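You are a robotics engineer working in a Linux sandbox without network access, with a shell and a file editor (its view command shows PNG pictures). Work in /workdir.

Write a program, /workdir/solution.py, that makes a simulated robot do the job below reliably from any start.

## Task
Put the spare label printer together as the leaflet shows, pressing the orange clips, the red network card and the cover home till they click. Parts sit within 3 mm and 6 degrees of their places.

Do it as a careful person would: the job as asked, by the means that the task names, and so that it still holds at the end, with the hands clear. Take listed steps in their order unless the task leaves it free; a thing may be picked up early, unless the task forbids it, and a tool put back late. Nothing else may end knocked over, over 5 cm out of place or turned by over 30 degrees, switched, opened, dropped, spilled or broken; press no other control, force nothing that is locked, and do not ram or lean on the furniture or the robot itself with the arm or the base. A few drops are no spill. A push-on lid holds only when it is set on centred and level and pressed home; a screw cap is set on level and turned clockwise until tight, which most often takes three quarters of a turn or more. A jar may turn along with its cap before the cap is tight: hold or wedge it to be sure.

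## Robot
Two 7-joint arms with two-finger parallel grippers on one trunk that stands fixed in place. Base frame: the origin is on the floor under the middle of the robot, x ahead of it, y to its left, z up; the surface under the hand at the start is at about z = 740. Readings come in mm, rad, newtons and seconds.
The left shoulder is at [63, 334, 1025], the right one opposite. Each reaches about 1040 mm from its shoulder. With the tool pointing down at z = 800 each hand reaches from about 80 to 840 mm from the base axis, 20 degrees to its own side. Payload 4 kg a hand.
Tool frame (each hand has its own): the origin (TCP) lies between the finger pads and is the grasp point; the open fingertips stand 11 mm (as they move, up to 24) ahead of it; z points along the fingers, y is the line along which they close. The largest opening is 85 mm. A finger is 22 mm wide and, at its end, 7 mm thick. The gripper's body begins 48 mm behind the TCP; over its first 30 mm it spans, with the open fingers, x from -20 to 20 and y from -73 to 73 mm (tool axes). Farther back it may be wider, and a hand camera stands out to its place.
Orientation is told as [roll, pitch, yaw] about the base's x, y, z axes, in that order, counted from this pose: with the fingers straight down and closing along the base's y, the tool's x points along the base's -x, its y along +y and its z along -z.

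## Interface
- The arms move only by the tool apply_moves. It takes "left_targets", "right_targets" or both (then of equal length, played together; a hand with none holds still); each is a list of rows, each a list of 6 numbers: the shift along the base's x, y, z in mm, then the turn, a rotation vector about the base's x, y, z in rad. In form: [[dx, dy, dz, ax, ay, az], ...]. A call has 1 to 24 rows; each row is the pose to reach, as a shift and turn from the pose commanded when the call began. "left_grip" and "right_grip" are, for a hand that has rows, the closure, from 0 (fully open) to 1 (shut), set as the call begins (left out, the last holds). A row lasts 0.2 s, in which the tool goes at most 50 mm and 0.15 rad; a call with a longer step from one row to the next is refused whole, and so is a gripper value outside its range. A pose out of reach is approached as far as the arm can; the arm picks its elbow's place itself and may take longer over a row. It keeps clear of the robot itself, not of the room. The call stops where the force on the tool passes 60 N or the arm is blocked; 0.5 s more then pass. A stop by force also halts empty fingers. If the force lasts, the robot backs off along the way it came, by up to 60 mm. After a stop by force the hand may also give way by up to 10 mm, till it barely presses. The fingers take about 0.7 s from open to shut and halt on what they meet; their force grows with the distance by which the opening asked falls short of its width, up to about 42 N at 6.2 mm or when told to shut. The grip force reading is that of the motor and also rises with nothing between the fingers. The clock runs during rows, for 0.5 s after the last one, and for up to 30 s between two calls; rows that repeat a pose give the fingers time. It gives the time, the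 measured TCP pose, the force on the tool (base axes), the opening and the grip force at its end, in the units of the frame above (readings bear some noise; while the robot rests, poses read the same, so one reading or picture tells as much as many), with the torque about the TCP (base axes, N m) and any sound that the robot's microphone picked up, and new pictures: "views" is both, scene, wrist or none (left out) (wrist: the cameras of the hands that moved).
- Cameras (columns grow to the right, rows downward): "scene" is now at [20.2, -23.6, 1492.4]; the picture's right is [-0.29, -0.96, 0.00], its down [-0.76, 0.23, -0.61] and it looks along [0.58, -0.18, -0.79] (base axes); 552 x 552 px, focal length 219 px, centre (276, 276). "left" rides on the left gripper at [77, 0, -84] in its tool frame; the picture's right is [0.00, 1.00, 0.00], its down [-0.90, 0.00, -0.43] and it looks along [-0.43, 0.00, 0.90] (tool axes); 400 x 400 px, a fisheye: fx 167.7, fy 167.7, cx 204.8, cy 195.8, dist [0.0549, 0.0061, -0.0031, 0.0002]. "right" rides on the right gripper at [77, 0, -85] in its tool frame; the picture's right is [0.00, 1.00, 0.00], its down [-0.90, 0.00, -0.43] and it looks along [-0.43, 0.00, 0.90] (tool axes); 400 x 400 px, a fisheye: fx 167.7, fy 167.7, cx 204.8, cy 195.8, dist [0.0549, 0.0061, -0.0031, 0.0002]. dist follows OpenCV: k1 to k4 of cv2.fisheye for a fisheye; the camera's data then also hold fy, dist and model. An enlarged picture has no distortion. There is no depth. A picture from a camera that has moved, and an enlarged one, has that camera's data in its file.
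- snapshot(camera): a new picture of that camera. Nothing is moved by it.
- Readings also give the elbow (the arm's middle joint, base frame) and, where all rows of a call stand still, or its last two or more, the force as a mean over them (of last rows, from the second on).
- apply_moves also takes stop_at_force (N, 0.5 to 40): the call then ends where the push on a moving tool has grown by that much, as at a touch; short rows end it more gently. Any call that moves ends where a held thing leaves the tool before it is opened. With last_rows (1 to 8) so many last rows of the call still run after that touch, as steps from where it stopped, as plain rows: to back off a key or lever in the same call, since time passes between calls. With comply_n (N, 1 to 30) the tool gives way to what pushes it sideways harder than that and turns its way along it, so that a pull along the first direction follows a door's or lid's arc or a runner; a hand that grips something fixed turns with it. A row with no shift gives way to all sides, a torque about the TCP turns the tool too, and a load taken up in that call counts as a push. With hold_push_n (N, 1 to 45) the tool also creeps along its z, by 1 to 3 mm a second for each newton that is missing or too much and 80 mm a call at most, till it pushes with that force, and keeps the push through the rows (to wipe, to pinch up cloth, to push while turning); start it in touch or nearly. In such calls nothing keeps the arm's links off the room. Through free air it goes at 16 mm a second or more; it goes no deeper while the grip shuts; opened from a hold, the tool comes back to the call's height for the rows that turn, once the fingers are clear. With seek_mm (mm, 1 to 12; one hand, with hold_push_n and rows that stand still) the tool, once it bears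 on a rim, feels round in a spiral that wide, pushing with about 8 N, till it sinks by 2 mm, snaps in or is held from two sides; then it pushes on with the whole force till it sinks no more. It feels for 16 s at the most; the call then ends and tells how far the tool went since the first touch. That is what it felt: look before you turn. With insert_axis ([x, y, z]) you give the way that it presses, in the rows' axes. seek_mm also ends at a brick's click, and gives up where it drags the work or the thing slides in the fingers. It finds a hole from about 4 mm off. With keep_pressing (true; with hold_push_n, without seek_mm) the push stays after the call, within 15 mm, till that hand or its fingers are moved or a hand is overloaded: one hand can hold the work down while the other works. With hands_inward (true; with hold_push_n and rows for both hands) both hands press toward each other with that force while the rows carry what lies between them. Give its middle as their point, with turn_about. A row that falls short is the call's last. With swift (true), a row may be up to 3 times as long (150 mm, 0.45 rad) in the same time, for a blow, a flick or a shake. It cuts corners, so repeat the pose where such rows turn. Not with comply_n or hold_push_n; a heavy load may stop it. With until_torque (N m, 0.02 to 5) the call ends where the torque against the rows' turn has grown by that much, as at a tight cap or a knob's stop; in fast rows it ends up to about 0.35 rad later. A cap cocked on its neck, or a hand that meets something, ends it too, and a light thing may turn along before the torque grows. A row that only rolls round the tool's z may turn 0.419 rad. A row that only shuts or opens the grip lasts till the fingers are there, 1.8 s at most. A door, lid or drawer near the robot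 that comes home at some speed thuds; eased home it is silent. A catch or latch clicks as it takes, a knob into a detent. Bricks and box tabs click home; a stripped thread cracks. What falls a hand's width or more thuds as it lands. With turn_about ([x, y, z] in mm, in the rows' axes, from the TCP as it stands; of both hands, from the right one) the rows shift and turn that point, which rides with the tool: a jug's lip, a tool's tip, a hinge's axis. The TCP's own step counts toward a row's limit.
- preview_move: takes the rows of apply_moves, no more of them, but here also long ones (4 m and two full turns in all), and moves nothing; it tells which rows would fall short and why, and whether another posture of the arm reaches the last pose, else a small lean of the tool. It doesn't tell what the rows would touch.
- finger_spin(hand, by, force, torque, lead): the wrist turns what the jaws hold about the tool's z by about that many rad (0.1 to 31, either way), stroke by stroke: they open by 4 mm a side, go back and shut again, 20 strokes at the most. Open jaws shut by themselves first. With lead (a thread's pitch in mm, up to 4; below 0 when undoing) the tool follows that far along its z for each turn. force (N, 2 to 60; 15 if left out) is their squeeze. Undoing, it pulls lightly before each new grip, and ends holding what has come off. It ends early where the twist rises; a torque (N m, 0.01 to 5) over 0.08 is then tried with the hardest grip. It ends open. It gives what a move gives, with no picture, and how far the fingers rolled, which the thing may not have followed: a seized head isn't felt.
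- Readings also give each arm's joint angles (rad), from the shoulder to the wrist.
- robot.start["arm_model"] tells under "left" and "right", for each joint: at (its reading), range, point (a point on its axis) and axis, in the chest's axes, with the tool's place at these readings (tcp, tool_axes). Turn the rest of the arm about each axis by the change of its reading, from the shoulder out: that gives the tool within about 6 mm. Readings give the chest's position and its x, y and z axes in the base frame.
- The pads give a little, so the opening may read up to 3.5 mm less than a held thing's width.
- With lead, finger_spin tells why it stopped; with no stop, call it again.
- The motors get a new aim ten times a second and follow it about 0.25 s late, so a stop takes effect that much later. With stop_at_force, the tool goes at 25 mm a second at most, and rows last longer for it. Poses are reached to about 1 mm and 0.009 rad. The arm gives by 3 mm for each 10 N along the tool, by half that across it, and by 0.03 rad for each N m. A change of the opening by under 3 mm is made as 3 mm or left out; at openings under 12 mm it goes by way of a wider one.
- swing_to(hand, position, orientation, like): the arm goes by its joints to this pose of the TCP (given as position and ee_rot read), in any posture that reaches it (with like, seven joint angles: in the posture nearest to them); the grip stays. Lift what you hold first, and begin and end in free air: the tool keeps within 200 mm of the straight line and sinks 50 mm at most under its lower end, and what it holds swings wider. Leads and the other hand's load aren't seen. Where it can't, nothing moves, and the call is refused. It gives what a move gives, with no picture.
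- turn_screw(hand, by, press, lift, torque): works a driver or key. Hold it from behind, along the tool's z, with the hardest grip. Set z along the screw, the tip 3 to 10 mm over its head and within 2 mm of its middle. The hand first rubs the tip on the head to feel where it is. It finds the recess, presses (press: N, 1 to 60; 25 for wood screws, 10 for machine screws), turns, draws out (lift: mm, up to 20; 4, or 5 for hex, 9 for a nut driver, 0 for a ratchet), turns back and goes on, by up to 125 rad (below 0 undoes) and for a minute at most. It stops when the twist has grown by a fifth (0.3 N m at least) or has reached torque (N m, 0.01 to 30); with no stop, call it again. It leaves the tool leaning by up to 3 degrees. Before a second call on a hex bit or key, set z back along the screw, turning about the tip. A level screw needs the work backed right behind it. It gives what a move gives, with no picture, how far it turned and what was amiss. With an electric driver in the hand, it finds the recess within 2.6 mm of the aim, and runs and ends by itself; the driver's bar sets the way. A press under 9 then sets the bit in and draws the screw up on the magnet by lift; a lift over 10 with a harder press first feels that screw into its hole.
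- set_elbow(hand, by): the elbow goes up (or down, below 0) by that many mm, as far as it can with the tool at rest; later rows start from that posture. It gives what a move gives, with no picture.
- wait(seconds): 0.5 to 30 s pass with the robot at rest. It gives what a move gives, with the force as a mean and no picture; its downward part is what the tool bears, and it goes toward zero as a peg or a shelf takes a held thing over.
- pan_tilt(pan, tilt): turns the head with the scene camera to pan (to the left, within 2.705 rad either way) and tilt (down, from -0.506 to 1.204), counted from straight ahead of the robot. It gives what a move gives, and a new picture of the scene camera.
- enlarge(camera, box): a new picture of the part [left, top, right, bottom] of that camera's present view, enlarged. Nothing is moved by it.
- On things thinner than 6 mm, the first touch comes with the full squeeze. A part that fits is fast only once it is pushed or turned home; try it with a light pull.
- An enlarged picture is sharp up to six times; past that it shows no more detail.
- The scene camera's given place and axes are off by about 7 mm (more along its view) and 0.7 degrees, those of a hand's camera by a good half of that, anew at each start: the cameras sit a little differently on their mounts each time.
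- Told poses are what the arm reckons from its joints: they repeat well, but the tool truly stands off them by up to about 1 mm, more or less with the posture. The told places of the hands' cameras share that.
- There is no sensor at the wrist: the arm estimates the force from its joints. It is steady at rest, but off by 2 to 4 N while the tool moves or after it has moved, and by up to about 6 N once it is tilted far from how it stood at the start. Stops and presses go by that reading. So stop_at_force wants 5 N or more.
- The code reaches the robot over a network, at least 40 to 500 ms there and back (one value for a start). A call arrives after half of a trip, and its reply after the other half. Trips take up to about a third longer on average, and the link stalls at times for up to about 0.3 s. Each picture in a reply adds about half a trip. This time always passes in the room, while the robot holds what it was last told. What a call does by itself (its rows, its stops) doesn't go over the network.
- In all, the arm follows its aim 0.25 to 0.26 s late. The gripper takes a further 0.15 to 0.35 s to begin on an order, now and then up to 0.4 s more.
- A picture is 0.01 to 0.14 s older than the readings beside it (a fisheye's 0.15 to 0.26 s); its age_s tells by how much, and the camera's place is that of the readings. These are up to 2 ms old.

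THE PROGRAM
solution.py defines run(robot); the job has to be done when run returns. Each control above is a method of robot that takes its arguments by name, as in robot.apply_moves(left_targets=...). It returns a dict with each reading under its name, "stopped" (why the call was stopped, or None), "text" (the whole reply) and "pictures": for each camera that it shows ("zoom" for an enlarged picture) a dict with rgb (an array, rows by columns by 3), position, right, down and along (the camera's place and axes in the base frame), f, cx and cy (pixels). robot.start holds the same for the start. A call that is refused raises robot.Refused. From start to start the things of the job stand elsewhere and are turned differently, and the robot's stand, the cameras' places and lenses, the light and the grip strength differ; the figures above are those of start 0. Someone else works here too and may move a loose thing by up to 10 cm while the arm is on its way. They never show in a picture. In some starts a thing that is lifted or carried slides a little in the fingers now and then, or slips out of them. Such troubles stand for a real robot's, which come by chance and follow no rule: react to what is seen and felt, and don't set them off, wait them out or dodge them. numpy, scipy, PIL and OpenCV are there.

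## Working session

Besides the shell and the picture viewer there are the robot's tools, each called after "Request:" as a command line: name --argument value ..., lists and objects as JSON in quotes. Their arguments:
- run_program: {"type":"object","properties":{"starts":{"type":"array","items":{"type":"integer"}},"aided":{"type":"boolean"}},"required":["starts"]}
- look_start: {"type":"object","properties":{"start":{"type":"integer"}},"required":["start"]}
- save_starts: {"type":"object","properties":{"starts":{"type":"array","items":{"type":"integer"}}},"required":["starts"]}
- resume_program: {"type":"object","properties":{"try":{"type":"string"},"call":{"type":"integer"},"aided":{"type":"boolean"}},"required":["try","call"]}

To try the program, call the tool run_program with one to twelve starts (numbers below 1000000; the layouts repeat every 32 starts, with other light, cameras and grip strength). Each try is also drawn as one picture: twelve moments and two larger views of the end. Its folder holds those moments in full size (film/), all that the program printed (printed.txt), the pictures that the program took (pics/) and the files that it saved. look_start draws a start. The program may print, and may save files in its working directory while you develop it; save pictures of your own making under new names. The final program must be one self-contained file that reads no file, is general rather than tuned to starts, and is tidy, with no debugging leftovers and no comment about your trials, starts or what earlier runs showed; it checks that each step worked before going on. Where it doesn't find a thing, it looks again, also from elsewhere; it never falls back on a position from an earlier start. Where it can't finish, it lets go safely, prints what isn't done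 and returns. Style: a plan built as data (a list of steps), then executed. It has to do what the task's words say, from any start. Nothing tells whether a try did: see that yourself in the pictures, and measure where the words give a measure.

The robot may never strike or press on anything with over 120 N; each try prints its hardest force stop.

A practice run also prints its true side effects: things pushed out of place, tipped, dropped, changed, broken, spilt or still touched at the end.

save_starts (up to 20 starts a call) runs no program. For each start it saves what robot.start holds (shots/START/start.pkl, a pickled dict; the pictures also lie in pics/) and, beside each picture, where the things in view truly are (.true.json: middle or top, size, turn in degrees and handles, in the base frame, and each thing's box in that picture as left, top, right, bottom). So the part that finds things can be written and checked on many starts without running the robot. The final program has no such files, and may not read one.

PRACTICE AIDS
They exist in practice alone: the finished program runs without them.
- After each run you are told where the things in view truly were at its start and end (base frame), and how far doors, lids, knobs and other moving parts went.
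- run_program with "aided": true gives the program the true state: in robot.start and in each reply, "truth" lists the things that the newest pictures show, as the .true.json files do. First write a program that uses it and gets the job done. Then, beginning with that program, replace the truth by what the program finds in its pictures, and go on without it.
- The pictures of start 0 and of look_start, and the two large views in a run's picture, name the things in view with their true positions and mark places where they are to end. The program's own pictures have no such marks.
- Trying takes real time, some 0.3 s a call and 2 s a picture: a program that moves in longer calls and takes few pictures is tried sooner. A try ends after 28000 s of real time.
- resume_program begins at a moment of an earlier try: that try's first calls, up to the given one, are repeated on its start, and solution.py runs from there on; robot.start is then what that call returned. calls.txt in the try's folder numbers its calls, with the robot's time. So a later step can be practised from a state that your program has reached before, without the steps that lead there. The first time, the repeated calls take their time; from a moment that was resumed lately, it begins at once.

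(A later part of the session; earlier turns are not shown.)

```bash
cd /workdir; cat src/e_plan.py src/f_cell.py
```

```text
# ---------------------------------------------------------------------------
# Choosing grasps, places and routes
# ---------------------------------------------------------------------------
BACK_OFF = 70.0
CRUISE = BENCH + 78
LEAST_ROOM = 0.7
STEEPEST = 62.0

# tool: the tool's pose in the part's frame; openings: for coming in to take it, and for letting it go
Move = namedtuple("Move", "cost arm tool width openings goal")


def cloud_of(things):
    """Points all over the things."""
    return np.vstack([np.zeros((0, 3))]
                     + [carry(t.frame, np.vstack([t.shape.skin, t.shape.edge_points])) for t in things])


def clearance(shape, frame, cloud, limit=10.0):
    """The room between a shape and the cloud or the bench, up to a limit."""
    corners = carry(frame, shape.corners)
    near = cloud
    for axis in (2, 0, 1):
        near = near[np.abs(near[:, axis] - corners[:, axis].min() - np.ptp(corners[:, axis]) / 2)
                    < np.ptp(corners[:, axis]) / 2 + limit]
    near = carry(inv(frame), near)
    near = near[np.all((near > shape.low - limit) & (near < shape.high + limit), axis=1)]
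    return min(shape.distance(near).min(initial=limit), corners[:, 2].min() - BENCH)


def lowest(shape, frame):
    return (shape.corners @ frame[2, :3]).min() + frame[2, 3]


def backed(tool, distance=BACK_OFF):
    return tool @ pose((0, 0, -distance))


@functools.lru_cache(maxsize=None)
def grasps_of(name):
    """The ways to take a part: tool poses in its frame, widths, the middles of the pads' contact, and costs."""
    kind, rows = KINDS[name], []
    for axis, spans in kind.grips:
        width, closing = spans[axis][1] - spans[axis][0], np.eye(3)[axis]
        face = np.array(list(itertools.product(*(
            [np.mean(span)] if i == axis else np.arange(span[0] + 0.5, span[1]) for i, span in enumerate(spans)))))
        for angle in range(0, 360, 15):
            along = rot(np.radians(angle) * closing) @ np.eye(3)[axis - 1]
            turn = np.c_[np.cross(closing, along), closing, along]
            across, middle, depth = (face @ turn).T
            for bite, offset in itertools.product(np.r_[6:16, 16:43:2], range(-16, 17, 4)):
                tip, side = depth.min() + bite, across.mean() + offset
                touched = face[(np.abs(across - side) < 11) & (depth < tip) & (depth > tip - 37)]
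                if len(touched) > 40:
                    tool = pose(turn @ [side, middle[0], tip - fingertip(width)], turn)
                    cost = 250 / len(touched) + 0.03 * abs(offset) + 0.04 * max(bite - 22, 0)
                    rows += [(tool @ pose(rotation=flip), width, touched.mean(0), cost) for flip in HALF_TURN]
    return [np.array(column) for column in zip(*rows)]


def finger_room(tool, width, own, others, slacks):
    """The best (room, opening) for fingers that come and go along the tool and rise with the part."""
    closed = hand_shape(round(width))
    most = min(clearance(closed, tool, others), 6)
    if most <= LEAST_ROOM:
        return most, width
    best, both = (0.0, width), np.vstack([own, others])
    for slack in slacks:
        opening = min(round(width + 2 * slack), round(FULL_OPENING))
        room = min(most, 0.8 * slack)
        for distance in (0, 12, 28, 48, BACK_OFF):
            if room > max(best[0], LEAST_ROOM):
                room = min(room, clearance(hand_shape(opening), backed(tool, distance), both))
        best = max(best, (room, opening))
    for rise in (15, 40, BACK_OFF):
        if best[0] > LEAST_ROOM:
            best = min(best, (clearance(closed, shifted(tool, rise * UP), others), best[1]))
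    return best


def handiness(arm, tools):
    """The cost of working at these tool poses; infinite where the arm can't come in and lift."""
    raised = tools.copy()
    raised[:, 2, 3] += BACK_OFF
    ease = np.min([arm.ease(frames) for frames in (tools, backed(tools), raised)], axis=0)
    return np.where(ease > 0, 3 * np.maximum(0.3 - ease, 0), np.inf)


def stance(frames, grasps, per_degree, steepest):
    """For part poses by grasps: the cost of the hand's lean and of holding the part off its middle."""
    tools, widths, levers = grasps
    lean = np.degrees(np.arccos(np.clip(-frames[:, 2, :3] @ tools[:, :3, 2].T, -1, 1)))
    lever = np.sqrt(np.maximum((levers ** 2).sum(1) - (frames[:, 2, :3] @ levers.T) ** 2, 0))
    corners = np.array([[x, y, 1] for x in (-11, 11) for y in (-1, 1)])[:, None] * np.c_[
        np.ones_like(widths), widths / 2 + 9, fingertip(widths)]
    tips = np.einsum("gij,cgj->cgi", tools[:, :3, :3], corners) + tools[:, :3, 3]
    height = np.min([frames[:, 2, :3] @ tip.T for tip in tips], axis=0) + frames[:, 2, 3:] - BENCH
    cost = per_degree * lean + 0.05 * lever + 4 / np.clip(height, 0.1, 6) - 4 / 6
    return np.where((lean < steepest) & (height > 1.2), cost, np.inf)


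def best_move(arm, thing, goals, goal_costs, others, fitting):
    """The best way for an arm to carry a thing to one of the goal poses, or None."""
    tools, widths, centres, costs = grasps_of(thing.kind.name)
    grasps = tools, widths, centres - thing.shape.middle
    costs = costs + stance(thing.frame[None], grasps, 0.02, STEEPEST)[0]
    usable = np.flatnonzero(np.isfinite(costs))
    costs[usable] += handiness(arm, thing.frame @ tools[usable])
    _, firsts, alike = np.unique(goals[:, 2].round(3), axis=0, return_index=True, return_inverse=True)
    put_costs = stance(goals[firsts], grasps, *((0.1, 20) if fitting else (0.02, STEEPEST)))
    bounds = costs + np.min([row + goal_costs[alike.ravel() == i].min() for i, row in enumerate(put_costs)], axis=0)
    points, best = cloud_of([Thing(thing.kind, np.eye(4))]), Move(np.inf, *[None] * 5)
    for index in np.argsort(bounds)[:2500]:
        if bounds[index] + 1 >= best.cost:
            break
        tool, width, taking = tools[index], widths[index], None
        totals = costs[index] + put_costs[alike.ravel(), index] + goal_costs + handiness(arm, goals @ tool)
        for choice in np.argsort(totals)[:3]:
            cost, goal = totals[choice], goals[choice]
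            if cost + 1 >= best.cost:
                break
            room, release = finger_room(goal @ tool, width, carry(goal, points), others, (5, 2.5))
            cost += 2 / room if room > LEAST_ROOM else np.inf
            if cost + 0.5 < best.cost:
                taking = taking or finger_room(thing.frame @ tool, width, carry(thing.frame, points), others, (9, 6, 3.5))
                cost += 3 / taking[0] if taking[0] > LEAST_ROOM else np.inf
                if cost < best.cost:
                    best = Move(cost, arm, tool, width, (taking[1], release), goal)
    return best if best.arm else None


def within_reach(arm, tool):
    """The pose, drawn toward the shoulder if it is too far."""
    wrist = backed(tool, arm.lengths[2])[:3, 3] - arm.shoulder
    spare = np.sqrt(max((0.99 * arm.lengths[:2].sum()) ** 2 - wrist[2] ** 2, 0)) - np.linalg.norm(wrist[:2])
    return shifted(tool, unit(wrist * [1, 1, 0]) * min(spare, 0))


def route(arm, target, cloud, load=None):
    """Poses that lead to the target, over and round what stands on the bench; load is (shape, pose in the tool)."""
    bodies = [(hand_shape(round(arm.opening)), np.eye(4))] + [load] * (load is not None)

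    def room(tool):
        return min(clearance(shape, tool @ place, cloud, 15) for shape, place in bodies)

    def raised(tool, extra, inward):
        rise = max(CRUISE + extra - min(lowest(shape, tool @ place) for shape, place in bodies), 0)
        return within_reach(arm, shifted(tool, rise * UP + inward * unit((arm.shoulder - tool[:3, 3]) * [1, 1, 0])))

    needed = min(room(arm.tool), room(target), 14) - 1
    for inward, extra in itertools.product((0, 60, 140), (0, 30, 60, 110)):
        start, end = raised(arm.tool, extra, 0), raised(target, extra, 0)
        middle = arm.arc(raised(start, extra, inward), raised(end, extra, inward))
        path = [start, raised(start, extra, inward), *(raised(tool, extra, 0) for tool in middle), end, target]
        if all(room(between(a, b, share)) > needed for a, b in zip([arm.tool] + path, path)
               for share in np.linspace(1, 0, int(gap(a, b)[0] / 30) + 1, endpoint=False)):
            return path
    raise Trouble("there is no free way for the hand")


def resting_goals(thing, area, cloud, shoulder):
    """Free resting poses for a thing that suit the arm at this shoulder, and their costs; upright is best."""
    inland = cv2.erode(area.astype(np.uint8), np.ones((45, 45), np.uint8), borderValue=0)
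    places = AREA_LOW + CELL * 10 * np.argwhere(inland[::10, ::10])
    room = cKDTree(cloud[:, :2]).query(places)[0] - thing.shape.radius
    places, room = places[room > 15], room[room > 15]
    costs = (np.linalg.norm(places - thing.middle[:2], axis=1) / 500 + 40 / np.minimum(room, 90)
             + (np.linalg.norm(places - shoulder[:2], axis=1) / 120 - 4) ** 2)
    ups = {tuple(sign * np.array(up)): 0 for up in thing.kind.rests for sign in (1, -1) if sign > 0 or up[2] == 0}
    level = max(ups, key=lambda up: thing.frame[2, :3] @ up)
    ups = {up: 5 * (1 - up[2]) for up in ups if up[2] > 0.9 or up == level or max(np.abs(up[:2])) > 0.99}
    goals = [(resting(thing.shape, rot_z(yaw) @ upright(np.array(up)), places[i], BENCH), costs[i] + extra)
             for up, extra in ups.items() for i in np.argsort(costs)[:20] for yaw in range(0, 360, 30)]
    if not goals:
        raise Trouble("the bench has no free place")
    return tuple(map(np.array, zip(*goals)))


# ---------------------------------------------------------------------------
# The bench: what stands where, as seen by the right hand's camera
# ---------------------------------------------------------------------------
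# Poses about the shoulder (see Arm.polar), and the parts of the picture that are enlarged at each
SURVEY = ([(bearing, 315, 1035, 0, 0, 0) for bearing in (-45, -10, 25, 60)]
          + [(bearing, 495, 1035, 0, 0, 0) for bearing in (51, 28, 5, -18, -41)]
          + [(bearing, 595, 1020, 0, -0.42, 0) for bearing in (-32, -8, 14, 29, 44)])
TILES = ((80, 75, 220, 215), (190, 75, 330, 215))
PARKED = {"left": (10, 380, 1050, 0, 0, 0), "right": (-35, 380, 1050, 0, 0, 0)}
FINE = (1.0, 0.5, 0.4, 0.4)
COARSE = (5.0, 3.0, 2.0, *FINE)

# place: the part's pose in the printer; sink: how far it goes in between close walls
Step = namedtuple("Step", "label kind place sink clicks")
# place: the part's pose in the tool's frame
Load = namedtuple("Load", "thing place width")


def best_of(fits):
    return max(fits, key=lambda item: item[0])


def misfit(kind, a, b):
    """The distance (mm) and angle (degrees) between two poses of a part, its symmetry aside."""
    distance = np.linalg.norm(carry(a, kind.shape.middle) - carry(b, kind.shape.middle))
    if kind.name in ("roller", "roll"):
        along = a[:3, 0] @ b[:3, 0]
        return distance, np.degrees(np.arccos(min(abs(along) if kind.name == "roll" else along, 1)))
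    return distance, min(gap(a @ pose(rotation=turn), b)[1] for turn in kind.turns)


def distinct(kind, found):
    """The finds, the best first, without those that lie in a better one."""
    kept = []
    for score, frame in sorted(found, key=lambda item: -item[0]):
        if all(misfit(kind, frame, other)[0] > 15 for _, other in kept):
            kept.append((score, frame))
    return kept


class Bench:
    def __init__(self, arm, counts):
        self.arm, self.counts = arm, counts
        self.things, self.clutter, self.area = [], np.zeros((0, 3)), None
        self.base, self.round_views = None, []

    def cloud(self, without=None):
        return np.vstack([self.clutter, cloud_of([t for t in self.things if t is not without])])

    def screens(self, thing):
        return screens_of([t for t in neighbours(self.things, thing.middle, thing.shape.radius + 70) if t is not thing])

    def loose(self, name):
        return [t for t in self.things if t.kind.name == name and not t.seated]

    def move_base(self, frame):
        change, self.base.frame = frame @ inv(self.base.frame), frame
        for thing in self.things:
            if thing.seated:
                thing.frame = change @ thing.frame

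    def travel(self, arm, target):
        held = arm.load and arm.load.thing
        stopped = arm.follow(route(arm, target, self.cloud(held), held and (held.shape, arm.load.place)))
        if stopped or gap(arm.tool, target)[0] > 6:
            raise Trouble(f"the {arm.side} hand did not get there ({stopped})")

    # -- looking over everything -------------------------------------------------
    def survey(self, doubted=None):
        """Look over the whole bench; parts of the doubted kind are searched for afresh, in every attitude."""
        arm, views, earlier = self.arm, [], self.round_views
        for numbers in SURVEY:
            self.travel(arm, arm.from_polar(numbers))
            views += [arm.enlarge(tile) for tile in TILES]
        arm.bench = bench_colour(views)
        for view in views:
            view.bench = arm.bench
        self.area = bench_extent(views)
        self.find_base(views)
        self.calibrate(views)
        fresh = [changes(view, before) for view, before in zip(self.round_views, earlier)]
        views += self.round_views
        for thing in [t for t in self.things if not t.seated and t is not self.base]:
            if thing.kind.name == doubted or not self.confirm(thing, views):
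                self.things.remove(thing)
        for kind in KINDS.values():
            self.find(kind, views, fresh, kind.name == doubted)
        self.clutter = clutter_in(views, self.things, self.area)

    def confirm(self, thing, views):
        """Tells whether a thing is still about where it was, and fixes its pose if so."""
        screens = self.screens(thing)
        chosen = best_views(views, thing.shape, thing.middle, screens, 4)
        score, frame = judge(chosen, thing.shape, thing.frame, ON_BENCH, COARSE, screens) if chosen else (0, None)
        if score > 0.35 and thing is not self.base:
            thing.frame = frame
        return score > 0.35

    def find_base(self, views):
        if self.base and self.confirm(self.base, views):
            return
        leaflet = [Thing(KINDS["leaflet"], f) for _, f in search(KINDS["leaflet"], views, [], self.area, [Z])[:1]]
        found = search(KINDS["base"], views, leaflet, self.area, [Z])
        if not found:
            raise Trouble("the printer's base is not in view")
        if not self.base:
            self.base = Thing(KINDS["base"], found[0][1])
            self.things.append(self.base)
        self.move_base(found[0][1])

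    def look_round(self):
        """Pictures of the base from four sides."""
        arm, views = self.arm, []
        numbers = arm.polar(pose(self.base.frame[:3, 3] + 180 * UP, HAND_DOWN))
        for spin in (-135, -45, 45, 135):
            self.travel(arm, within_reach(arm, arm.from_polar(np.r_[numbers[:5], spin]) @ pose(-25 * X)))
            views.append(arm.close_up(carry(self.base.frame, BASE.corners), 4))
        self.round_views = views
        return views

    def calibrate(self, others):
        """Fix both the base's pose and how the camera sits on the hand."""
        seeing = [v for v in others if v.shows(v.project(carry(self.base.frame, BASE.skin[::20]))).mean() > 0.6]
        frame, mount, support = fit_mount(self.look_round() + seeing, BASE, self.base.frame, self.arm.mount,
                                          (6, 4, 3, 2, 1.5, 1, 0.7, 0.5, 0.4), self.screens(self.base))
        note("calibrate", self.base, support, frame, None)
        if support < 0.4:
            raise Trouble("the printer's base does not fit its pictures")
        self.arm.mount = mount
        for view in others:
            view.mount = mount
        self.move_base(frame)

    def find(self, kind, views, fresh, doubted):
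        """Add what is missing of a kind: first as it is set out, then on any side, then lying anyhow."""
        wanted = self.counts.get(kind.name, 1) - sum(thing.kind is kind for thing in self.things)
        enough, found = SURE if doubted else 0.3, []
        ways = [lambda: search(kind, views, self.things, self.area, kind.rests[:1], wanted)]
        if kind.grips:
            storeys = [[height] for height in range(6, 100, 6)]
            ways += [lambda: search(kind, views, self.things, self.area, kind.rests, wanted),
                     lambda: search_tumbled(kind, fresh, self.things, seeds(kind, fresh, [], self.area, storeys)[:3]),
                     lambda: search_tumbled(kind, views, self.things,
                                            seeds(kind, views, self.things, self.area, storeys)[:4])]
        for way in ways:
            if sum(score > enough for score, _ in found) < wanted:
                found = distinct(kind, found + way())
                note("find %s %s" % (kind.name, [round(float(s), 2) for s, _ in found]), None, 0, None, None)
        self.things += [Thing(kind, frame) for score, frame in found[:wanted] if score > LIKELY]

    # -- close looks -------------------------------------------------------------
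    def sight(self, thing):
        """Fix a resting thing's pose from where the hand is now."""
        view, screens = self.arm.close_up(carry(thing.frame, thing.shape.corners), 12), self.screens(thing)
        first, *flipped = look_alikes(thing.shape, thing.frame)
        score, frame = best_of(judge([view], thing.shape, first, ON_BENCH, w, screens) for w in (FINE, COARSE))
        other = best_of(judge([view], thing.shape, f, ON_BENCH, COARSE, screens) for f in flipped)
        if other[0] > 1.2 * score and misfit(thing.kind, other[1], frame)[1] > 90:
            score, frame = other
        note("sight", thing, score, frame, view)
        if score < 0.35:
            raise Trouble(f"the {thing.kind.name} is not where it was")
        thing.frame = frame

    def sight_base(self, near):
        """Fix the base's pose by its edges round a point."""
        view = self.arm.close_up(near + lattice(60, count=2), 0)
        frame, support = fit([view], BASE, self.base.frame, (1.5, 1.5, 0.3, 0.05, 0.05, 0.3), (2.0, *FINE),
                             self.screens(self.base), pivot=near)
        note("base", self.base, support, frame, view)
        if support < 0.4:
            raise Trouble("the printer is not where it was")
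        self.move_base(frame)

    def sight_load(self):
        """Fix how the held thing lies in the fingers."""
        arm = self.arm
        thing, place, _ = arm.load
        view = arm.close_up(carry(arm.tool @ place, thing.shape.corners), 12)
        tool = view.tool
        thing.frame = tool @ place
        in_hand = functools.partial(judge, [view], thing.shape, screens=self.screens(thing), least=0.1,
                                    axes=tool[:3, :3], pivot=tool[:3, 3])
        kept = best_of(in_hand(thing.frame, (1, 0.5, 0.1, 0.2, 0.7, 0.5), w) for w in (FINE, (2.0, *FINE)))
        slid = best_of(in_hand(thing.frame, (5, 0.5, 5, 0.3, 8, 0.5), w) for w in (FINE, (2.0, *FINE), COARSE))
        if slid[0] < 0.45:
            turned = [nudged(thing.frame, tool[:3, 3], np.r_[0, 0, 0, 0, angle, 0], tool[:3, :3])
                      for angle in range(-60, 61, 10)]
            slid = best_of([slid] + [
                in_hand(best_shift([view], thing.shape, f, lattice(15, tool[:3, 0], tool[:3, 2], 9))[1],
                        (5, 0.5, 5, 0.3, 8, 0.5), COARSE) for f in turned])
        score, frame = slid if slid[0] > max(1.15 * kept[0], 0.4) else kept
        note("load %.2f %.2f" % (kept[0], slid[0]), thing, score, frame, view, tool)
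        if score < 0.3:
            raise Trouble(f"the {thing.kind.name} is not seen in the fingers")
        thing.frame, arm.load = frame, arm.load._replace(place=inv(tool) @ frame)

    def inspect(self, thing, place):
        """Look at a part in the printer from four sides; tells whether it sits in its place."""
        views = self.look_round()
        frame, support = fit(views, BASE, self.base.frame, (3, 3, 0.3, 0.05, 0.05, 2), (3.0, 2.0, *FINE),
                             self.screens(self.base))
        note("round", self.base, support, frame, None)
        if support < 0.4:
            raise Trouble("the printer is not where it was")
        self.move_base(frame)
        thing.frame = home = self.base.frame @ place
        score, frame = best_of(judge(views, thing.shape, home, (2, 2, 4, 4, 4, 3), widths, self.screens(thing))
                               for widths in (FINE, COARSE))
        note("check", thing, score, frame, views[0], home)
        if score < 0.3:
            raise Trouble(f"the {thing.kind.name} is not seen in its place")
        distance, angle = misfit(thing.kind, frame, home)
        if distance > 2.2 or angle > 4.5:
            thing.frame = frame
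        return thing.frame is home
```

```bash
cd /workdir; cat src/g_work.py dev/note.py dev/show.py
```

```text
# ---------------------------------------------------------------------------
# The handling
# ---------------------------------------------------------------------------
TOUCH = 7.0
ATTEMPTS = 12


class Fitter:
    def __init__(self, robot, plan):
        self.right, self.left = Arm(robot, "right"), Arm(robot, "left")
        self.bench = Bench(self.right, Counter(step.kind for step in plan))
        self.refused = robot.Refused
        self.stale, self.doubted = True, None

    # -- small moves -------------------------------------------------------------
    @staticmethod
    def creep(arm, target, step=3.0, force=TOUCH):
        """A short straight move that ends at a touch; tells whether it did."""
        return arm.follow([target], step, 0.03, stop_at_force=force) is not None

    @staticmethod
    def align(arm, target):
        for _ in range(3):
            if max(gap(arm.tool, target)) > 0.15:
                arm.follow([target], 4, 0.03, 3)

    def park(self, arm):
        target = arm.from_polar(PARKED[arm.side])
        if gap(arm.tool, target)[0] > 20:
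            self.bench.travel(arm, target)

    def check_load(self, arm):
        """See that the thing is still held, and where the camera allows it, how."""
        if arm.opening < arm.load.width - 3:
            raise Trouble(f"the {arm.load.thing.kind.name} is no longer in the fingers")
        if arm is self.bench.arm:
            self.bench.sight_load()

    # -- taking and leaving --------------------------------------------------------
    def pick(self, thing, move):
        """Take the thing up; gives False, with the hand clear, if it lies otherwise than was planned for."""
        arm, planned = move.arm, thing.frame
        self.bench.travel(arm, backed(planned @ move.tool))
        arm.set_fingers(move.openings[0])
        for distance in (BACK_OFF, 25):
            if self.creep(arm, backed(thing.frame @ move.tool, distance), 5):
                raise Trouble(f"the fingers met something above the {thing.kind.name}")
            if arm is self.bench.arm:
                self.bench.sight(thing)
            if max(gap(thing.frame @ move.tool, planned @ move.tool)) > 5:
                arm.follow([backed(arm.tool, BACK_OFF - distance)], 10)
                return False
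        grasp = thing.frame @ move.tool
        self.align(arm, backed(grasp, 25))
        if self.creep(arm, grasp) and gap(arm.tool, grasp)[0] > 2:
            raise Trouble(f"the fingers met something beside the {thing.kind.name}")
        place = inv(arm.tool) @ thing.frame
        place[1, 3] = inv(move.tool)[1, 3]
        arm.set_fingers(0)
        if abs(arm.opening - move.width + 0.5) > 3:
            message = f"the fingers shut to {arm.opening:.0f} mm on the {thing.kind.name}"
            arm.set_fingers(move.openings[0])
            raise Trouble(message)
        arm.load = Load(thing, place, arm.opening)
        if self.creep(arm, shifted(arm.tool, 20 * UP), 5, 15):
            self.let_go(arm, move.openings[0])
            raise Trouble(f"the {thing.kind.name} is caught")
        arm.follow([shifted(arm.tool, 30 * UP)], 15)
        self.check_load(arm)
        return True

    @staticmethod
    def let_go(arm, opening):
        arm.load.thing.frame, arm.load = arm.tool @ arm.load.place, None
        arm.set_fingers(opening)
        arm.follow([backed(arm.tool, 24)], 4, rest=0)
        arm.follow([backed(arm.tool, BACK_OFF - 24)], 20)

    def set_down(self, arm, goal, opening, look=True):
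        thing = arm.load.thing
        self.bench.travel(arm, shifted(goal, 40 * UP) @ inv(arm.load.place))
        if look:
            self.check_load(arm)
            self.align(arm, shifted(goal, 40 * UP) @ inv(arm.load.place))
        if not self.creep(arm, shifted(goal, 8 * UP) @ inv(arm.load.place), 4):
            self.creep(arm, shifted(goal, -6 * UP) @ inv(arm.load.place), 1.0)
        note("down", thing, 0, arm.tool @ arm.load.place, None, goal)
        self.let_go(arm, opening)
        thing.frame = goal

    def stow(self, arm):
        """Put what the hand holds down on a free place, as it is held."""
        thing, place, width = arm.load
        goals, costs = resting_goals(thing, self.bench.area, self.bench.cloud(thing), self.right.shoulder)
        tools = goals @ inv(place)
        best = np.argmin(costs + handiness(arm, tools) + 20 * (1 + tools[:, 2, 2]) ** 2)
        self.set_down(arm, goals[best], width + 10, look=False)

    def recover(self):
        """After a mishap: empty the hands safely and get them clear."""
        for arm in (self.right, self.left):
            arm.call("wait", seconds=1.0)
            if arm.load and arm.opening < arm.load.width - 3:
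                arm.load = None
            if arm.load:
                self.stow(arm)
            elif arm.tool[2, 3] < CRUISE + 20:
                self.creep(arm, backed(arm.tool, 40), 5, 15)
        self.park(self.left)

    # -- fitting -------------------------------------------------------------------
    def insert(self, step, move):
        """Lower the held part into its place and let go of it; gives its pose in the printer."""
        arm, bench = self.right, self.bench
        thing, place = arm.load.thing, inv(bench.base.frame) @ move.goal

        def above(height):
            return shifted(bench.base.frame @ place, height * UP) @ inv(arm.load.place)

        def aim(height):
            self.check_load(arm)
            bench.sight_base(carry(bench.base.frame, place[:3, 3]))
            room = clearance(hand_shape(move.openings[1]), above(0), bench.cloud(thing))
            if room < 0.2 or gap(above(0), move.goal @ move.tool)[1] > 20:
                raise Trouble(f"the {thing.kind.name} has shifted too far in the fingers")
            self.align(arm, above(height))

        def is_down():
            return (arm.tool - above(0))[2, 3] < np.clip(step.sink / 2, 2, 3.5)

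        high = max(CRUISE + 8 - lowest(thing.shape, move.goal), step.sink + 20)
        bench.travel(arm, above(high))
        for attempt in range(3):
            if attempt:
                self.creep(arm, shifted(arm.tool, (above(high) - arm.tool)[2, 3] * UP), 5, 15)
            aim(high)
            if self.creep(arm, above(step.sink + 5), 5):
                raise Trouble(f"the {thing.kind.name} met something on its way in")
            aim(step.sink + 5)
            self.creep(arm, above(-4), 1.5)
            note("in", thing, 0, arm.tool @ arm.load.place, None, bench.base.frame @ place)
            if attempt and not is_down():
                arm.press(12, seek_mm=3)
                note("seek " + arm.reading["text"][-200:], thing, 0, arm.tool @ arm.load.place, None, bench.base.frame @ place)
            if is_down():
                break
        else:
            raise Trouble(f"the {thing.kind.name} does not go in")
        for force in (30, 42) * step.clicks:
            if not self.clicked():
                arm.press(force)
                note("pressed " + arm.sounds, thing, 0, arm.tool @ arm.load.place, None, bench.base.frame @ place)
        self.let_go(arm, move.openings[1])
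        return place

    def clicked(self):
        return "snap" in self.right.sounds or "click" in self.right.sounds

    def press_home(self, thing):
        """Press on the top of a part with the shut fingers."""
        arm = self.right
        top = carry(thing.frame, [0, 0, thing.shape.high[2]])
        numbers = arm.polar(pose(top + fingertip(0) * UP, HAND_DOWN))
        tool = arm.from_polar(np.r_[numbers[:5], 0])
        self.bench.travel(arm, backed(tool, 30))
        arm.set_fingers(0)
        self.creep(arm, backed(tool, -4), 1.5)
        arm.press(40)
        arm.follow([backed(tool, 30)], 6)

    def finish(self, step, thing, place):
        """Tells whether the part sits in its place, and has clicked there if it should."""
        if not self.bench.inspect(thing, place):
            return False
        if step.clicks and not self.clicked():
            self.press_home(thing)
            return self.clicked() and self.bench.inspect(thing, place)
        return True

    def choose(self, step):
        """The best next move for a step: straight into the printer, or else to a handier place."""
        bench, loose = self.bench, self.bench.loose(step.kind)
        if not loose:
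            raise Trouble(f"no {step.kind} is in view")
        loose.sort(key=lambda thing: np.linalg.norm(thing.middle - carry(bench.base.frame, step.place[:3, 3])))
        for thing in loose:
            goals = np.array([bench.base.frame @ step.place @ pose(rotation=turn) for turn in thing.kind.turns])
            move = best_move(self.right, thing, goals, np.zeros(len(goals)), bench.cloud(thing), True)
            if move:
                return thing, move, True
        for arm, thing in itertools.product((self.right, self.left), loose):
            cloud = bench.cloud(thing)
            move = best_move(arm, thing, *resting_goals(thing, bench.area, cloud, self.right.shoulder), cloud, False)
            if move:
                return thing, move, False
        raise Trouble(f"the {step.kind} can't be taken where it lies")

    def advance(self, step):
        """One move toward the end of a step; tells whether the step is done."""
        home = self.bench.base.frame @ step.place
        for thing in self.bench.loose(step.kind):
            if max(misfit(thing.kind, thing.frame, home)) < 2 and self.finish(step, thing, step.place):
                thing.seated = True
                return True
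        thing, move, fitting = self.choose(step)
        print(step.label, "direct" if fitting else "via", move.arm.side, round(move.cost, 1), move.width, move.openings)
        if move.arm is self.left:
            self.park(self.right)
        if self.pick(thing, move):
            if fitting:
                thing.seated = self.finish(step, thing, self.insert(step, move))
            else:
                self.set_down(move.arm, move.goal, move.openings[1])
        self.park(self.left)
        return thing.seated

    def perform(self, step):
        """Work at a step until it is seen to be done; tells whether it is."""
        self.right.sounds, troubled = "", False
        for _ in range(ATTEMPTS):
            try:
                if troubled:
                    self.recover()
                if troubled or not self.bench.base:
                    self.bench.survey(step.kind if troubled else None)
                troubled = False
                if self.advance(step):
                    return True
            except (Trouble, self.refused) as trouble:
                print(f"{step.label}: {trouble}")
                troubled = True
        return False


PLAN = [Step("platen roller", "roller", pose((0, -54.1, 31.5)), 16, False),
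        Step("left clip", "clip", pose((-46, -54.1, 40.7)), 4, True),
        Step("right clip", "clip", pose((46, -54.1, 40.7)), 4, True),
        Step("print head", "head", pose((0, -37.07, 40)), 15, False),
        Step("peel bar", "bar", pose((0, -92, 12)), 30, False),
        Step("label roll", "roll", pose((0, 50, 51.7)), 10, False),
        Step("left guide", "guide", pose((-36.5, 50, 12), rot_z(180)), 8.2, False),
        Step("right guide", "guide", pose((36.5, 50, 12)), 8.2, False),
        Step("network card", "card", pose((-62, 50, 12)), 17.2, True),
        Step("battery", "battery", pose((62, 50, 12)), 23.2, False),
        Step("cover", "cover", pose((0, 12.5, 43)), 7.4, True)]


def run(robot):
    fitter = Fitter(robot, PLAN)
    fitter.left.swing(fitter.left.from_polar(PARKED["left"]))
    fitter.right.swing(fitter.right.from_polar(SURVEY[0]))
    for index, step in enumerate(PLAN):
        if not fitter.perform(step):
            print("Not done:", ", ".join(step.label for step in PLAN[index:]))
            break
    else:
        print("The printer is put together.")
    fitter.recover()
    fitter.park(fitter.right)


import json as _json, pickle as _pickle
from PIL import Image as _Image
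_count = [0]
_calls = [0]
def note(what, thing, score, frame, view, axes=None):
    if thing is None: return print('     ', what)
    ref = thing.frame if axes is None or what.startswith('load') else axes
    R = (ref if axes is None else axes)[:3, :3]
    d = R.T @ (carry(frame, thing.shape.middle) - carry(ref, thing.shape.middle))
    if thing.kind.name == 'roll' or what in ('down',): d = carry(frame, thing.shape.middle) - carry(ref, thing.shape.middle)
    a = np.degrees(R.T @ rotvec(frame[:3, :3] @ ref[:3, :3].T))
    _count[0] += 1
    print(f"  {_count[0]:3d} {what} {thing.kind.name} {score:.2f} d {np.round(d, 1).tolist()} a {np.round(a, 1).tolist()}")
    if view is not None:
        name = f"n{_count[0]:03d}"
        _Image.fromarray(view.rgb).save(name + '.png')
        d = dict(position=view.told[:3,3].tolist(), right=view.told[:3,0].tolist(), down=view.told[:3,1].tolist(), along=view.told[:3,2].tolist(), f=view.focal, cx=view.centre[0]+.5, cy=view.centre[1]+.5, tool=view.tool.tolist(), mount=view.mount.tolist(), kind=thing.kind.name, before=thing.frame.tolist(), after=frame.tolist(), what=what, bench=view.bench.tolist(), opening=float(2*view.screens[0][0].prisms[-5].corners[:,1].min()))
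        _json.dump(d, open(name + '.json', 'w'))


_survey0 = Bench.survey
_surveys = [0]
def _survey(self, doubted=None):
    grabbed, earlier, before = [], self.round_views, [(t.kind.name, t.frame, t.seated) for t in self.things]
    enlarge = self.arm.enlarge
    self.arm.enlarge = lambda b: (grabbed.append(enlarge(b)), grabbed[-1])[1]
    try:
        _survey0(self, doubted)
    finally:
        del self.arm.enlarge
        pack = lambda v: dict(rgb=v.rgb, told=v.told, mount=v.mount, f=v.focal, centre=v.centre, tool=v.tool, bench=v.bench, opening=float(2*v.screens[0][0].prisms[-5].corners[:,1].min()))
        if doubted:
            _pickle.dump(dict(views=[pack(v) for v in grabbed], earlier=[pack(v) for v in earlier], before=before, doubted=doubted, things=[(t.kind.name, t.frame, t.seated) for t in self.things]), open(f'survey{_surveys[0]}.pkl', 'wb'))
        _surveys[0] += 1
        print('      survey:', [(t.kind.name, np.round(t.middle).astype(int).tolist(), np.round(t.frame[2, :3], 2).tolist()) for t in self.things if t.kind.name == doubted], len(self.things), len(self.clutter))
Bench.survey = _survey
_run0 = run
def run(robot):
    import builtins, time
    lines, show = [], builtins.print
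    t0 = time.time()
    with open('log.txt', 'w') as log:
        def tee(*a):
            text = ' '.join(map(str, a))
            log.write(text + '\n'); log.flush()
            if not text.startswith('  ') and ' direct ' not in text and ' via ' not in text: lines.append(text[:130])
        builtins.print = tee
        try:
            _run0(robot)
        finally:
            builtins.print = show
            print('\n'.join(lines[-8:]), f'[{time.time() - t0:.0f} s real]')
exec(open('/workdir/dev/tools.py').read())
def loadn(run,n):
    v=loadv(f'/workdir/runs/{run}/n{n:03d}'); m=v.meta; v.mount=np.array(m['mount']); v.tool=np.array(m['tool']); v.bench=np.array(m['bench'])
    v.screens=[(hand_shape(round(abs(m['opening'])),False),v.tool)]
    return v,KINDS[m['kind']].shape,np.array(m['before']),np.array(m['after'])
if __name__=='__main__':
    run=sys.argv[1]; ims=[]
    for n in map(int,sys.argv[2:]):
        v,sh,B,A=loadn(run,n)
        im=overlay(v,[(sh,A)],2); ims.append(cv2.resize(im,None,fx=.6,fy=.6,interpolation=cv2.INTER_AREA))
    grid(ims,3)
```

```bash
cd /workdir; ls runs/017_start0 | head -30; cat runs/017_start0/log.txt | cut -c1-200 | head -120
```

```text
calls.txt
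film
film.png
log.txt
n002.json
n002.png
n003.json
n003.png
n004.json
n004.png
n005.json
n005.png
n006.json
n006.png
n007.json
n007.png
n008.json
n008.png
n011.json
n011.png
n012.json
n012.png
n013.json
n013.png
n014.json
n014.png
n015.json
n015.png
n016.json
n016.png
    1 calibrate base 0.67 d [2.1, -0.9, 0.0] a [-0.0, 0.0, -0.0]
      find leaflet [0.62]
      find board [0.43]
      find cover [0.47]
      find roll [0.62]
      find guide [0.69, 0.53]
      find card [0.63]
      find head [0.6]
      find clip [0.56, 0.46]
      find roller [0.57, 0.1]
      find battery [0.49, 0.1, 0.08, 0.07, 0.05, 0.05, 0.02, 0.01]
      find bar [0.4, 0.11, 0.09, 0.07, 0.07, 0.05, 0.03, 0.02, 0.02]
      survey: [] 14 21554
platen roller direct right 4.2 16.0 (34, 26)
    2 sight roller 0.79 d [-0.3, -0.4, 0.0] a [-0.0, 0.0, -0.0]
    3 sight roller 0.78 d [-0.1, 0.1, 0.0] a [-0.0, 0.0, 0.0]
    4 load 0.74 0.75 roller 0.74 d [0.2, -0.2, 0.0] a [0.0, 0.0, 0.0]
    5 load 0.75 0.76 roller 0.75 d [-0.1, -0.1, 0.0] a [0.0, -0.0, -0.0]
    6 base base 0.73 d [0.1, -0.0, 0.0] a [0.0, 0.0, 0.0]
    7 load 0.75 0.75 roller 0.75 d [0.1, 0.0, 0.0] a [-0.0, 0.0, 0.1]
    8 base base 0.78 d [-0.1, -0.4, 0.1] a [0.0, 0.0, 0.0]
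    9 in roller 0.00 d [0.5, 0.7, 0.1] a [-0.1, -0.0, 0.1]
   10 round base 0.67 d [-0.0, 0.3, -0.1] a [0.0, -0.0, -0.0]
   11 check roller 0.59 d [0.5, 0.3, 0.5] a [0.8, -1.1, 0.4]
left clip direct right 2.6 20.0 (38, 30)
   12 sight clip 0.88 d [0.5, -0.2, 0.0] a [-0.0, -0.0, -0.4]
   13 sight clip 0.83 d [-0.2, -0.4, -0.0] a [-0.0, -0.0, 0.0]
   14 load 0.72 0.75 clip 0.72 d [-0.4, 0.1, 0.0] a [-0.0, -0.0, 0.0]
   15 load 0.73 0.76 clip 0.73 d [0.1, -0.2, 0.0] a [0.0, 0.1, -0.1]
   16 base base 0.72 d [-0.3, 0.1, -0.0] a [0.0, 0.0, -0.0]
   17 load 0.74 0.75 clip 0.74 d [-0.2, 0.1, 0.0] a [0.0, 0.0, -0.0]
   18 base base 0.71 d [0.2, 0.0, 0.1] a [-0.0, -0.0, 0.0]
   19 in clip 0.00 d [0.2, 0.1, 0.8] a [0.1, 0.1, 0.0]
   20 pressed snap clip 0.00 d [0.1, -0.5, -0.5] a [-0.1, 0.3, 0.0]
   21 round base 0.66 d [0.0, -0.0, -0.0] a [0.0, -0.0, 0.0]
   22 check clip 0.62 d [-0.1, 0.0, -0.3] a [-1.3, 1.6, -0.7]
right clip direct right 2.8 20.0 (27, 30)
   23 sight clip 0.63 d [0.3, 0.3, -0.0] a [-0.0, 0.0, 1.1]
   24 sight clip 0.46 d [0.0, 0.4, -0.0] a [-0.0, -0.0, -0.0]
   25 load 0.41 0.48 clip 0.48 d [6.7, -0.1, 5.6] a [0.0, 60.6, -0.0]
right clip: the right hand did not get there (None)
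   26 down clip 0.00 d [-0.3, -0.4, 7.5] a [-0.8, -0.0, 0.1]
   27 calibrate base 0.65 d [-0.1, 0.1, -0.0] a [-0.0, 0.0, 0.1]
      find clip [0.46]
      survey: [('clip', [561, -256, 792], [-0.0, -0.0, 1.0]), ('clip', [500, -492, 745], [0.17, -0.05, 0.98])] 14 23604
right clip direct right 4.6 29.0 (47, 39)
   28 sight clip 0.40 d [-0.5, -0.4, 0.1] a [0.3, -0.1, 1.7]
   29 sight clip 0.51 d [-3.1, 1.0, 0.6] a [-180.0, -0.4, -0.0]
right clip via right 14.1 29.0 (47, 39)
   30 sight clip 0.40 d [-1.2, 0.5, -0.2] a [0.1, 0.0, -0.7]
   31 sight clip 0.31 d [-7.3, -0.8, -1.3] a [0.1, 0.0, -0.7]
right clip: the clip is not where it was
   32 calibrate base 0.65 d [0.1, -0.0, 0.0] a [-0.0, -0.0, -0.0]
      find clip [0.46]
      survey: [('clip', [561, -257, 792], [-0.0, -0.0, 1.0]), ('clip', [500, -492, 745], [0.17, -0.04, 0.98])] 14 24202
right clip direct right 4.4 29.0 (47, 39)
   33 sight clip 0.40 d [-0.6, -0.4, 0.1] a [0.3, -0.1, 1.6]
   34 sight clip 0.50 d [-3.0, 0.9, 0.6] a [-179.9, -0.6, -0.0]
right clip via right 13.8 29.0 (47, 39)
   35 sight clip 0.39 d [-1.1, 0.4, -0.2] a [0.1, 0.0, -0.5]
   36 sight clip 0.32 d [-0.7, -0.4, -0.1] a [0.1, 0.0, -0.4]
right clip: the clip is not where it was
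   37 calibrate base 0.66 d [-0.1, 0.0, -0.0] a [-0.0, 0.0, -0.0]
      find clip [0.47]
      survey: [('clip', [561, -256, 792], [-0.0, -0.0, 1.0]), ('clip', [500, -492, 746], [0.13, -0.02, 0.99])] 14 23658
right clip direct right 3.5 20.0 (38, 30)
   38 sight clip 0.43 d [0.1, 0.4, -0.0] a [0.5, -0.1, 3.5]
   39 sight clip 0.43 d [-1.2, 0.1, 0.2] a [-0.4, 0.1, -3.2]
   40 load 0.33 0.46 clip 0.46 d [-0.6, 0.2, -6.7] a [0.1, 27.9, -0.1]
   41 load 0.41 0.57 clip 0.57 d [0.4, -0.4, 4.6] a [-0.0, -52.4, -0.2]
   42 base base 0.66 d [-0.1, 1.1, 0.0] a [-0.0, -0.0, -0.1]
right clip: the clip has shifted too far in the fingers
   43 down clip 0.00 d [0.1, -0.5, 7.0] a [-0.0, 0.0, 0.3]
   44 calibrate base 0.66 d [0.1, -1.1, 0.0] a [-0.0, 0.0, 0.1]
      find clip [0.49]
      survey: [('clip', [561, -257, 792], [-0.0, -0.0, 1.0]), ('clip', [499, -518, 745], [0.11, 0.04, 0.99])] 14 23854
right clip direct right 3.6 20.0 (38, 30)
   45 sight clip 0.42 d [0.1, -0.2, -0.0] a [-0.3, -0.1, -2.9]
   46 sight clip 0.38 d [0.3, 0.1, -0.0] a [-0.0, -0.0, -0.4]
   47 load 0.36 0.50 clip 0.50 d [-0.5, 0.2, -2.5] a [-0.1, -21.7, 0.1]
   48 load 0.61 0.65 clip 0.61 d [0.2, 0.2, -0.0] a [-0.0, -0.0, 0.1]
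   49 base base 0.73 d [-0.0, -1.0, -0.0] a [0.0, 0.0, -0.0]
right clip: the clip has shifted too far in the fingers
   50 down clip 0.00 d [0.5, -0.2, 5.0] a [-0.1, -0.1, 0.1]
   51 calibrate base 0.65 d [-0.0, 1.0, -0.0] a [-0.0, 0.0, -0.0]
      find clip [0.44]
      survey: [('clip', [561, -256, 792], [-0.0, -0.0, 1.0]), ('clip', [501, -522, 746], [0.0, 0.0, 1.0])] 14 23843
right clip direct right 2.6 20.0 (38, 30)
   52 sight clip 0.44 d [0.2, -0.7, 0.0] a [0.0, -0.0, 0.2]
   53 sight clip 0.34 d [0.1, -0.2, -0.0] a [0.0, -0.0, -0.7]
right clip: the clip is not where it was
   54 calibrate base 0.65 d [0.1, -0.1, 0.0] a [-0.0, -0.0, 0.0]
      find clip [0.44]
      survey: [('clip', [561, -257, 792], [-0.0, -0.0, 1.0]), ('clip', [500, -523, 746], [0.0, 0.0, 1.0])] 14 24096
right clip direct right 2.6 20.0 (38, 30)
   55 sight clip 0.43 d [0.2, -0.2, 0.0] a [0.0, -0.0, -0.1]
   56 sight clip 0.34 d [0.4, -0.3, -0.0] a [0.0, -0.0, -0.3]
right clip: the clip is not where it was
   57 calibrate base 0.65 d [0.1, 0.0, -0.0] a [-0.0, -0.0, -0.0]
      find clip [0.44]
      survey: [('clip', [561, -257, 792], [-0.0, -0.0, 1.0]), ('clip', [501, -523, 746], [0.0, 0.0, 1.0])] 14 24826
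right clip direct right 2.6 20.0 (38, 30)
   58 sight clip 0.42 d [-0.0, -0.0, 0.0] a [0.0, -0.0, -0.2]
   59 sight clip 0.34 d [0.2, -0.4, -0.0] a [0.0, -0.0, -0.7]
right clip: the clip is not where it was
   60 calibrate base 0.65 d [-0.1, -0.1, 0.0] a [-0.0, 0.0, -0.0]
      find clip [0.46]
      survey: [('clip', [561, -257, 792], [-0.0, -0.0, 1.0]), ('clip', [501, -522, 746], [0.0, 0.0, 1.0])] 14 24213
right clip direct right 2.6 20.0 (38, 30)
   61 sight clip 0.44 d [-0.4, -0.6, 0.0] a [0.0, -0.0, 0.7]
   62 sight clip 0.34 d [0.5, -0.3, 0.0] a [0.0, -0.0, -0.4]
right clip: the clip is not where it was
   63 calibrate base 0.66 d [0.1, 0.1, 0.0] a [-0.0, -0.0, -0.0]
      find clip [0.44]
      survey: [('clip', [561, -257, 792], [-0.0, -0.0, 1.0]), ('clip', [501, -523, 746], [0.0, 0.0, 1.0])] 14 24692
right clip direct right 2.6 20.0 (38, 30)
   64 sight clip 0.46 d [-0.2, 0.4, 0.0] a [-0.0, -0.0, -0.4]
   65 sight clip 0.40 d [-0.2, 0.2, 0.0] a [-0.0, -0.0, -1.3]
   66 load 0.43 0.55 clip 0.55 d [-1.0, 0.1, -1.3] a [-0.0, -22.6, 0.0]
   67 load 0.61 0.65 clip 0.61 d [0.5, -0.1, -0.0] a [0.0, 0.0, -0.0]
```

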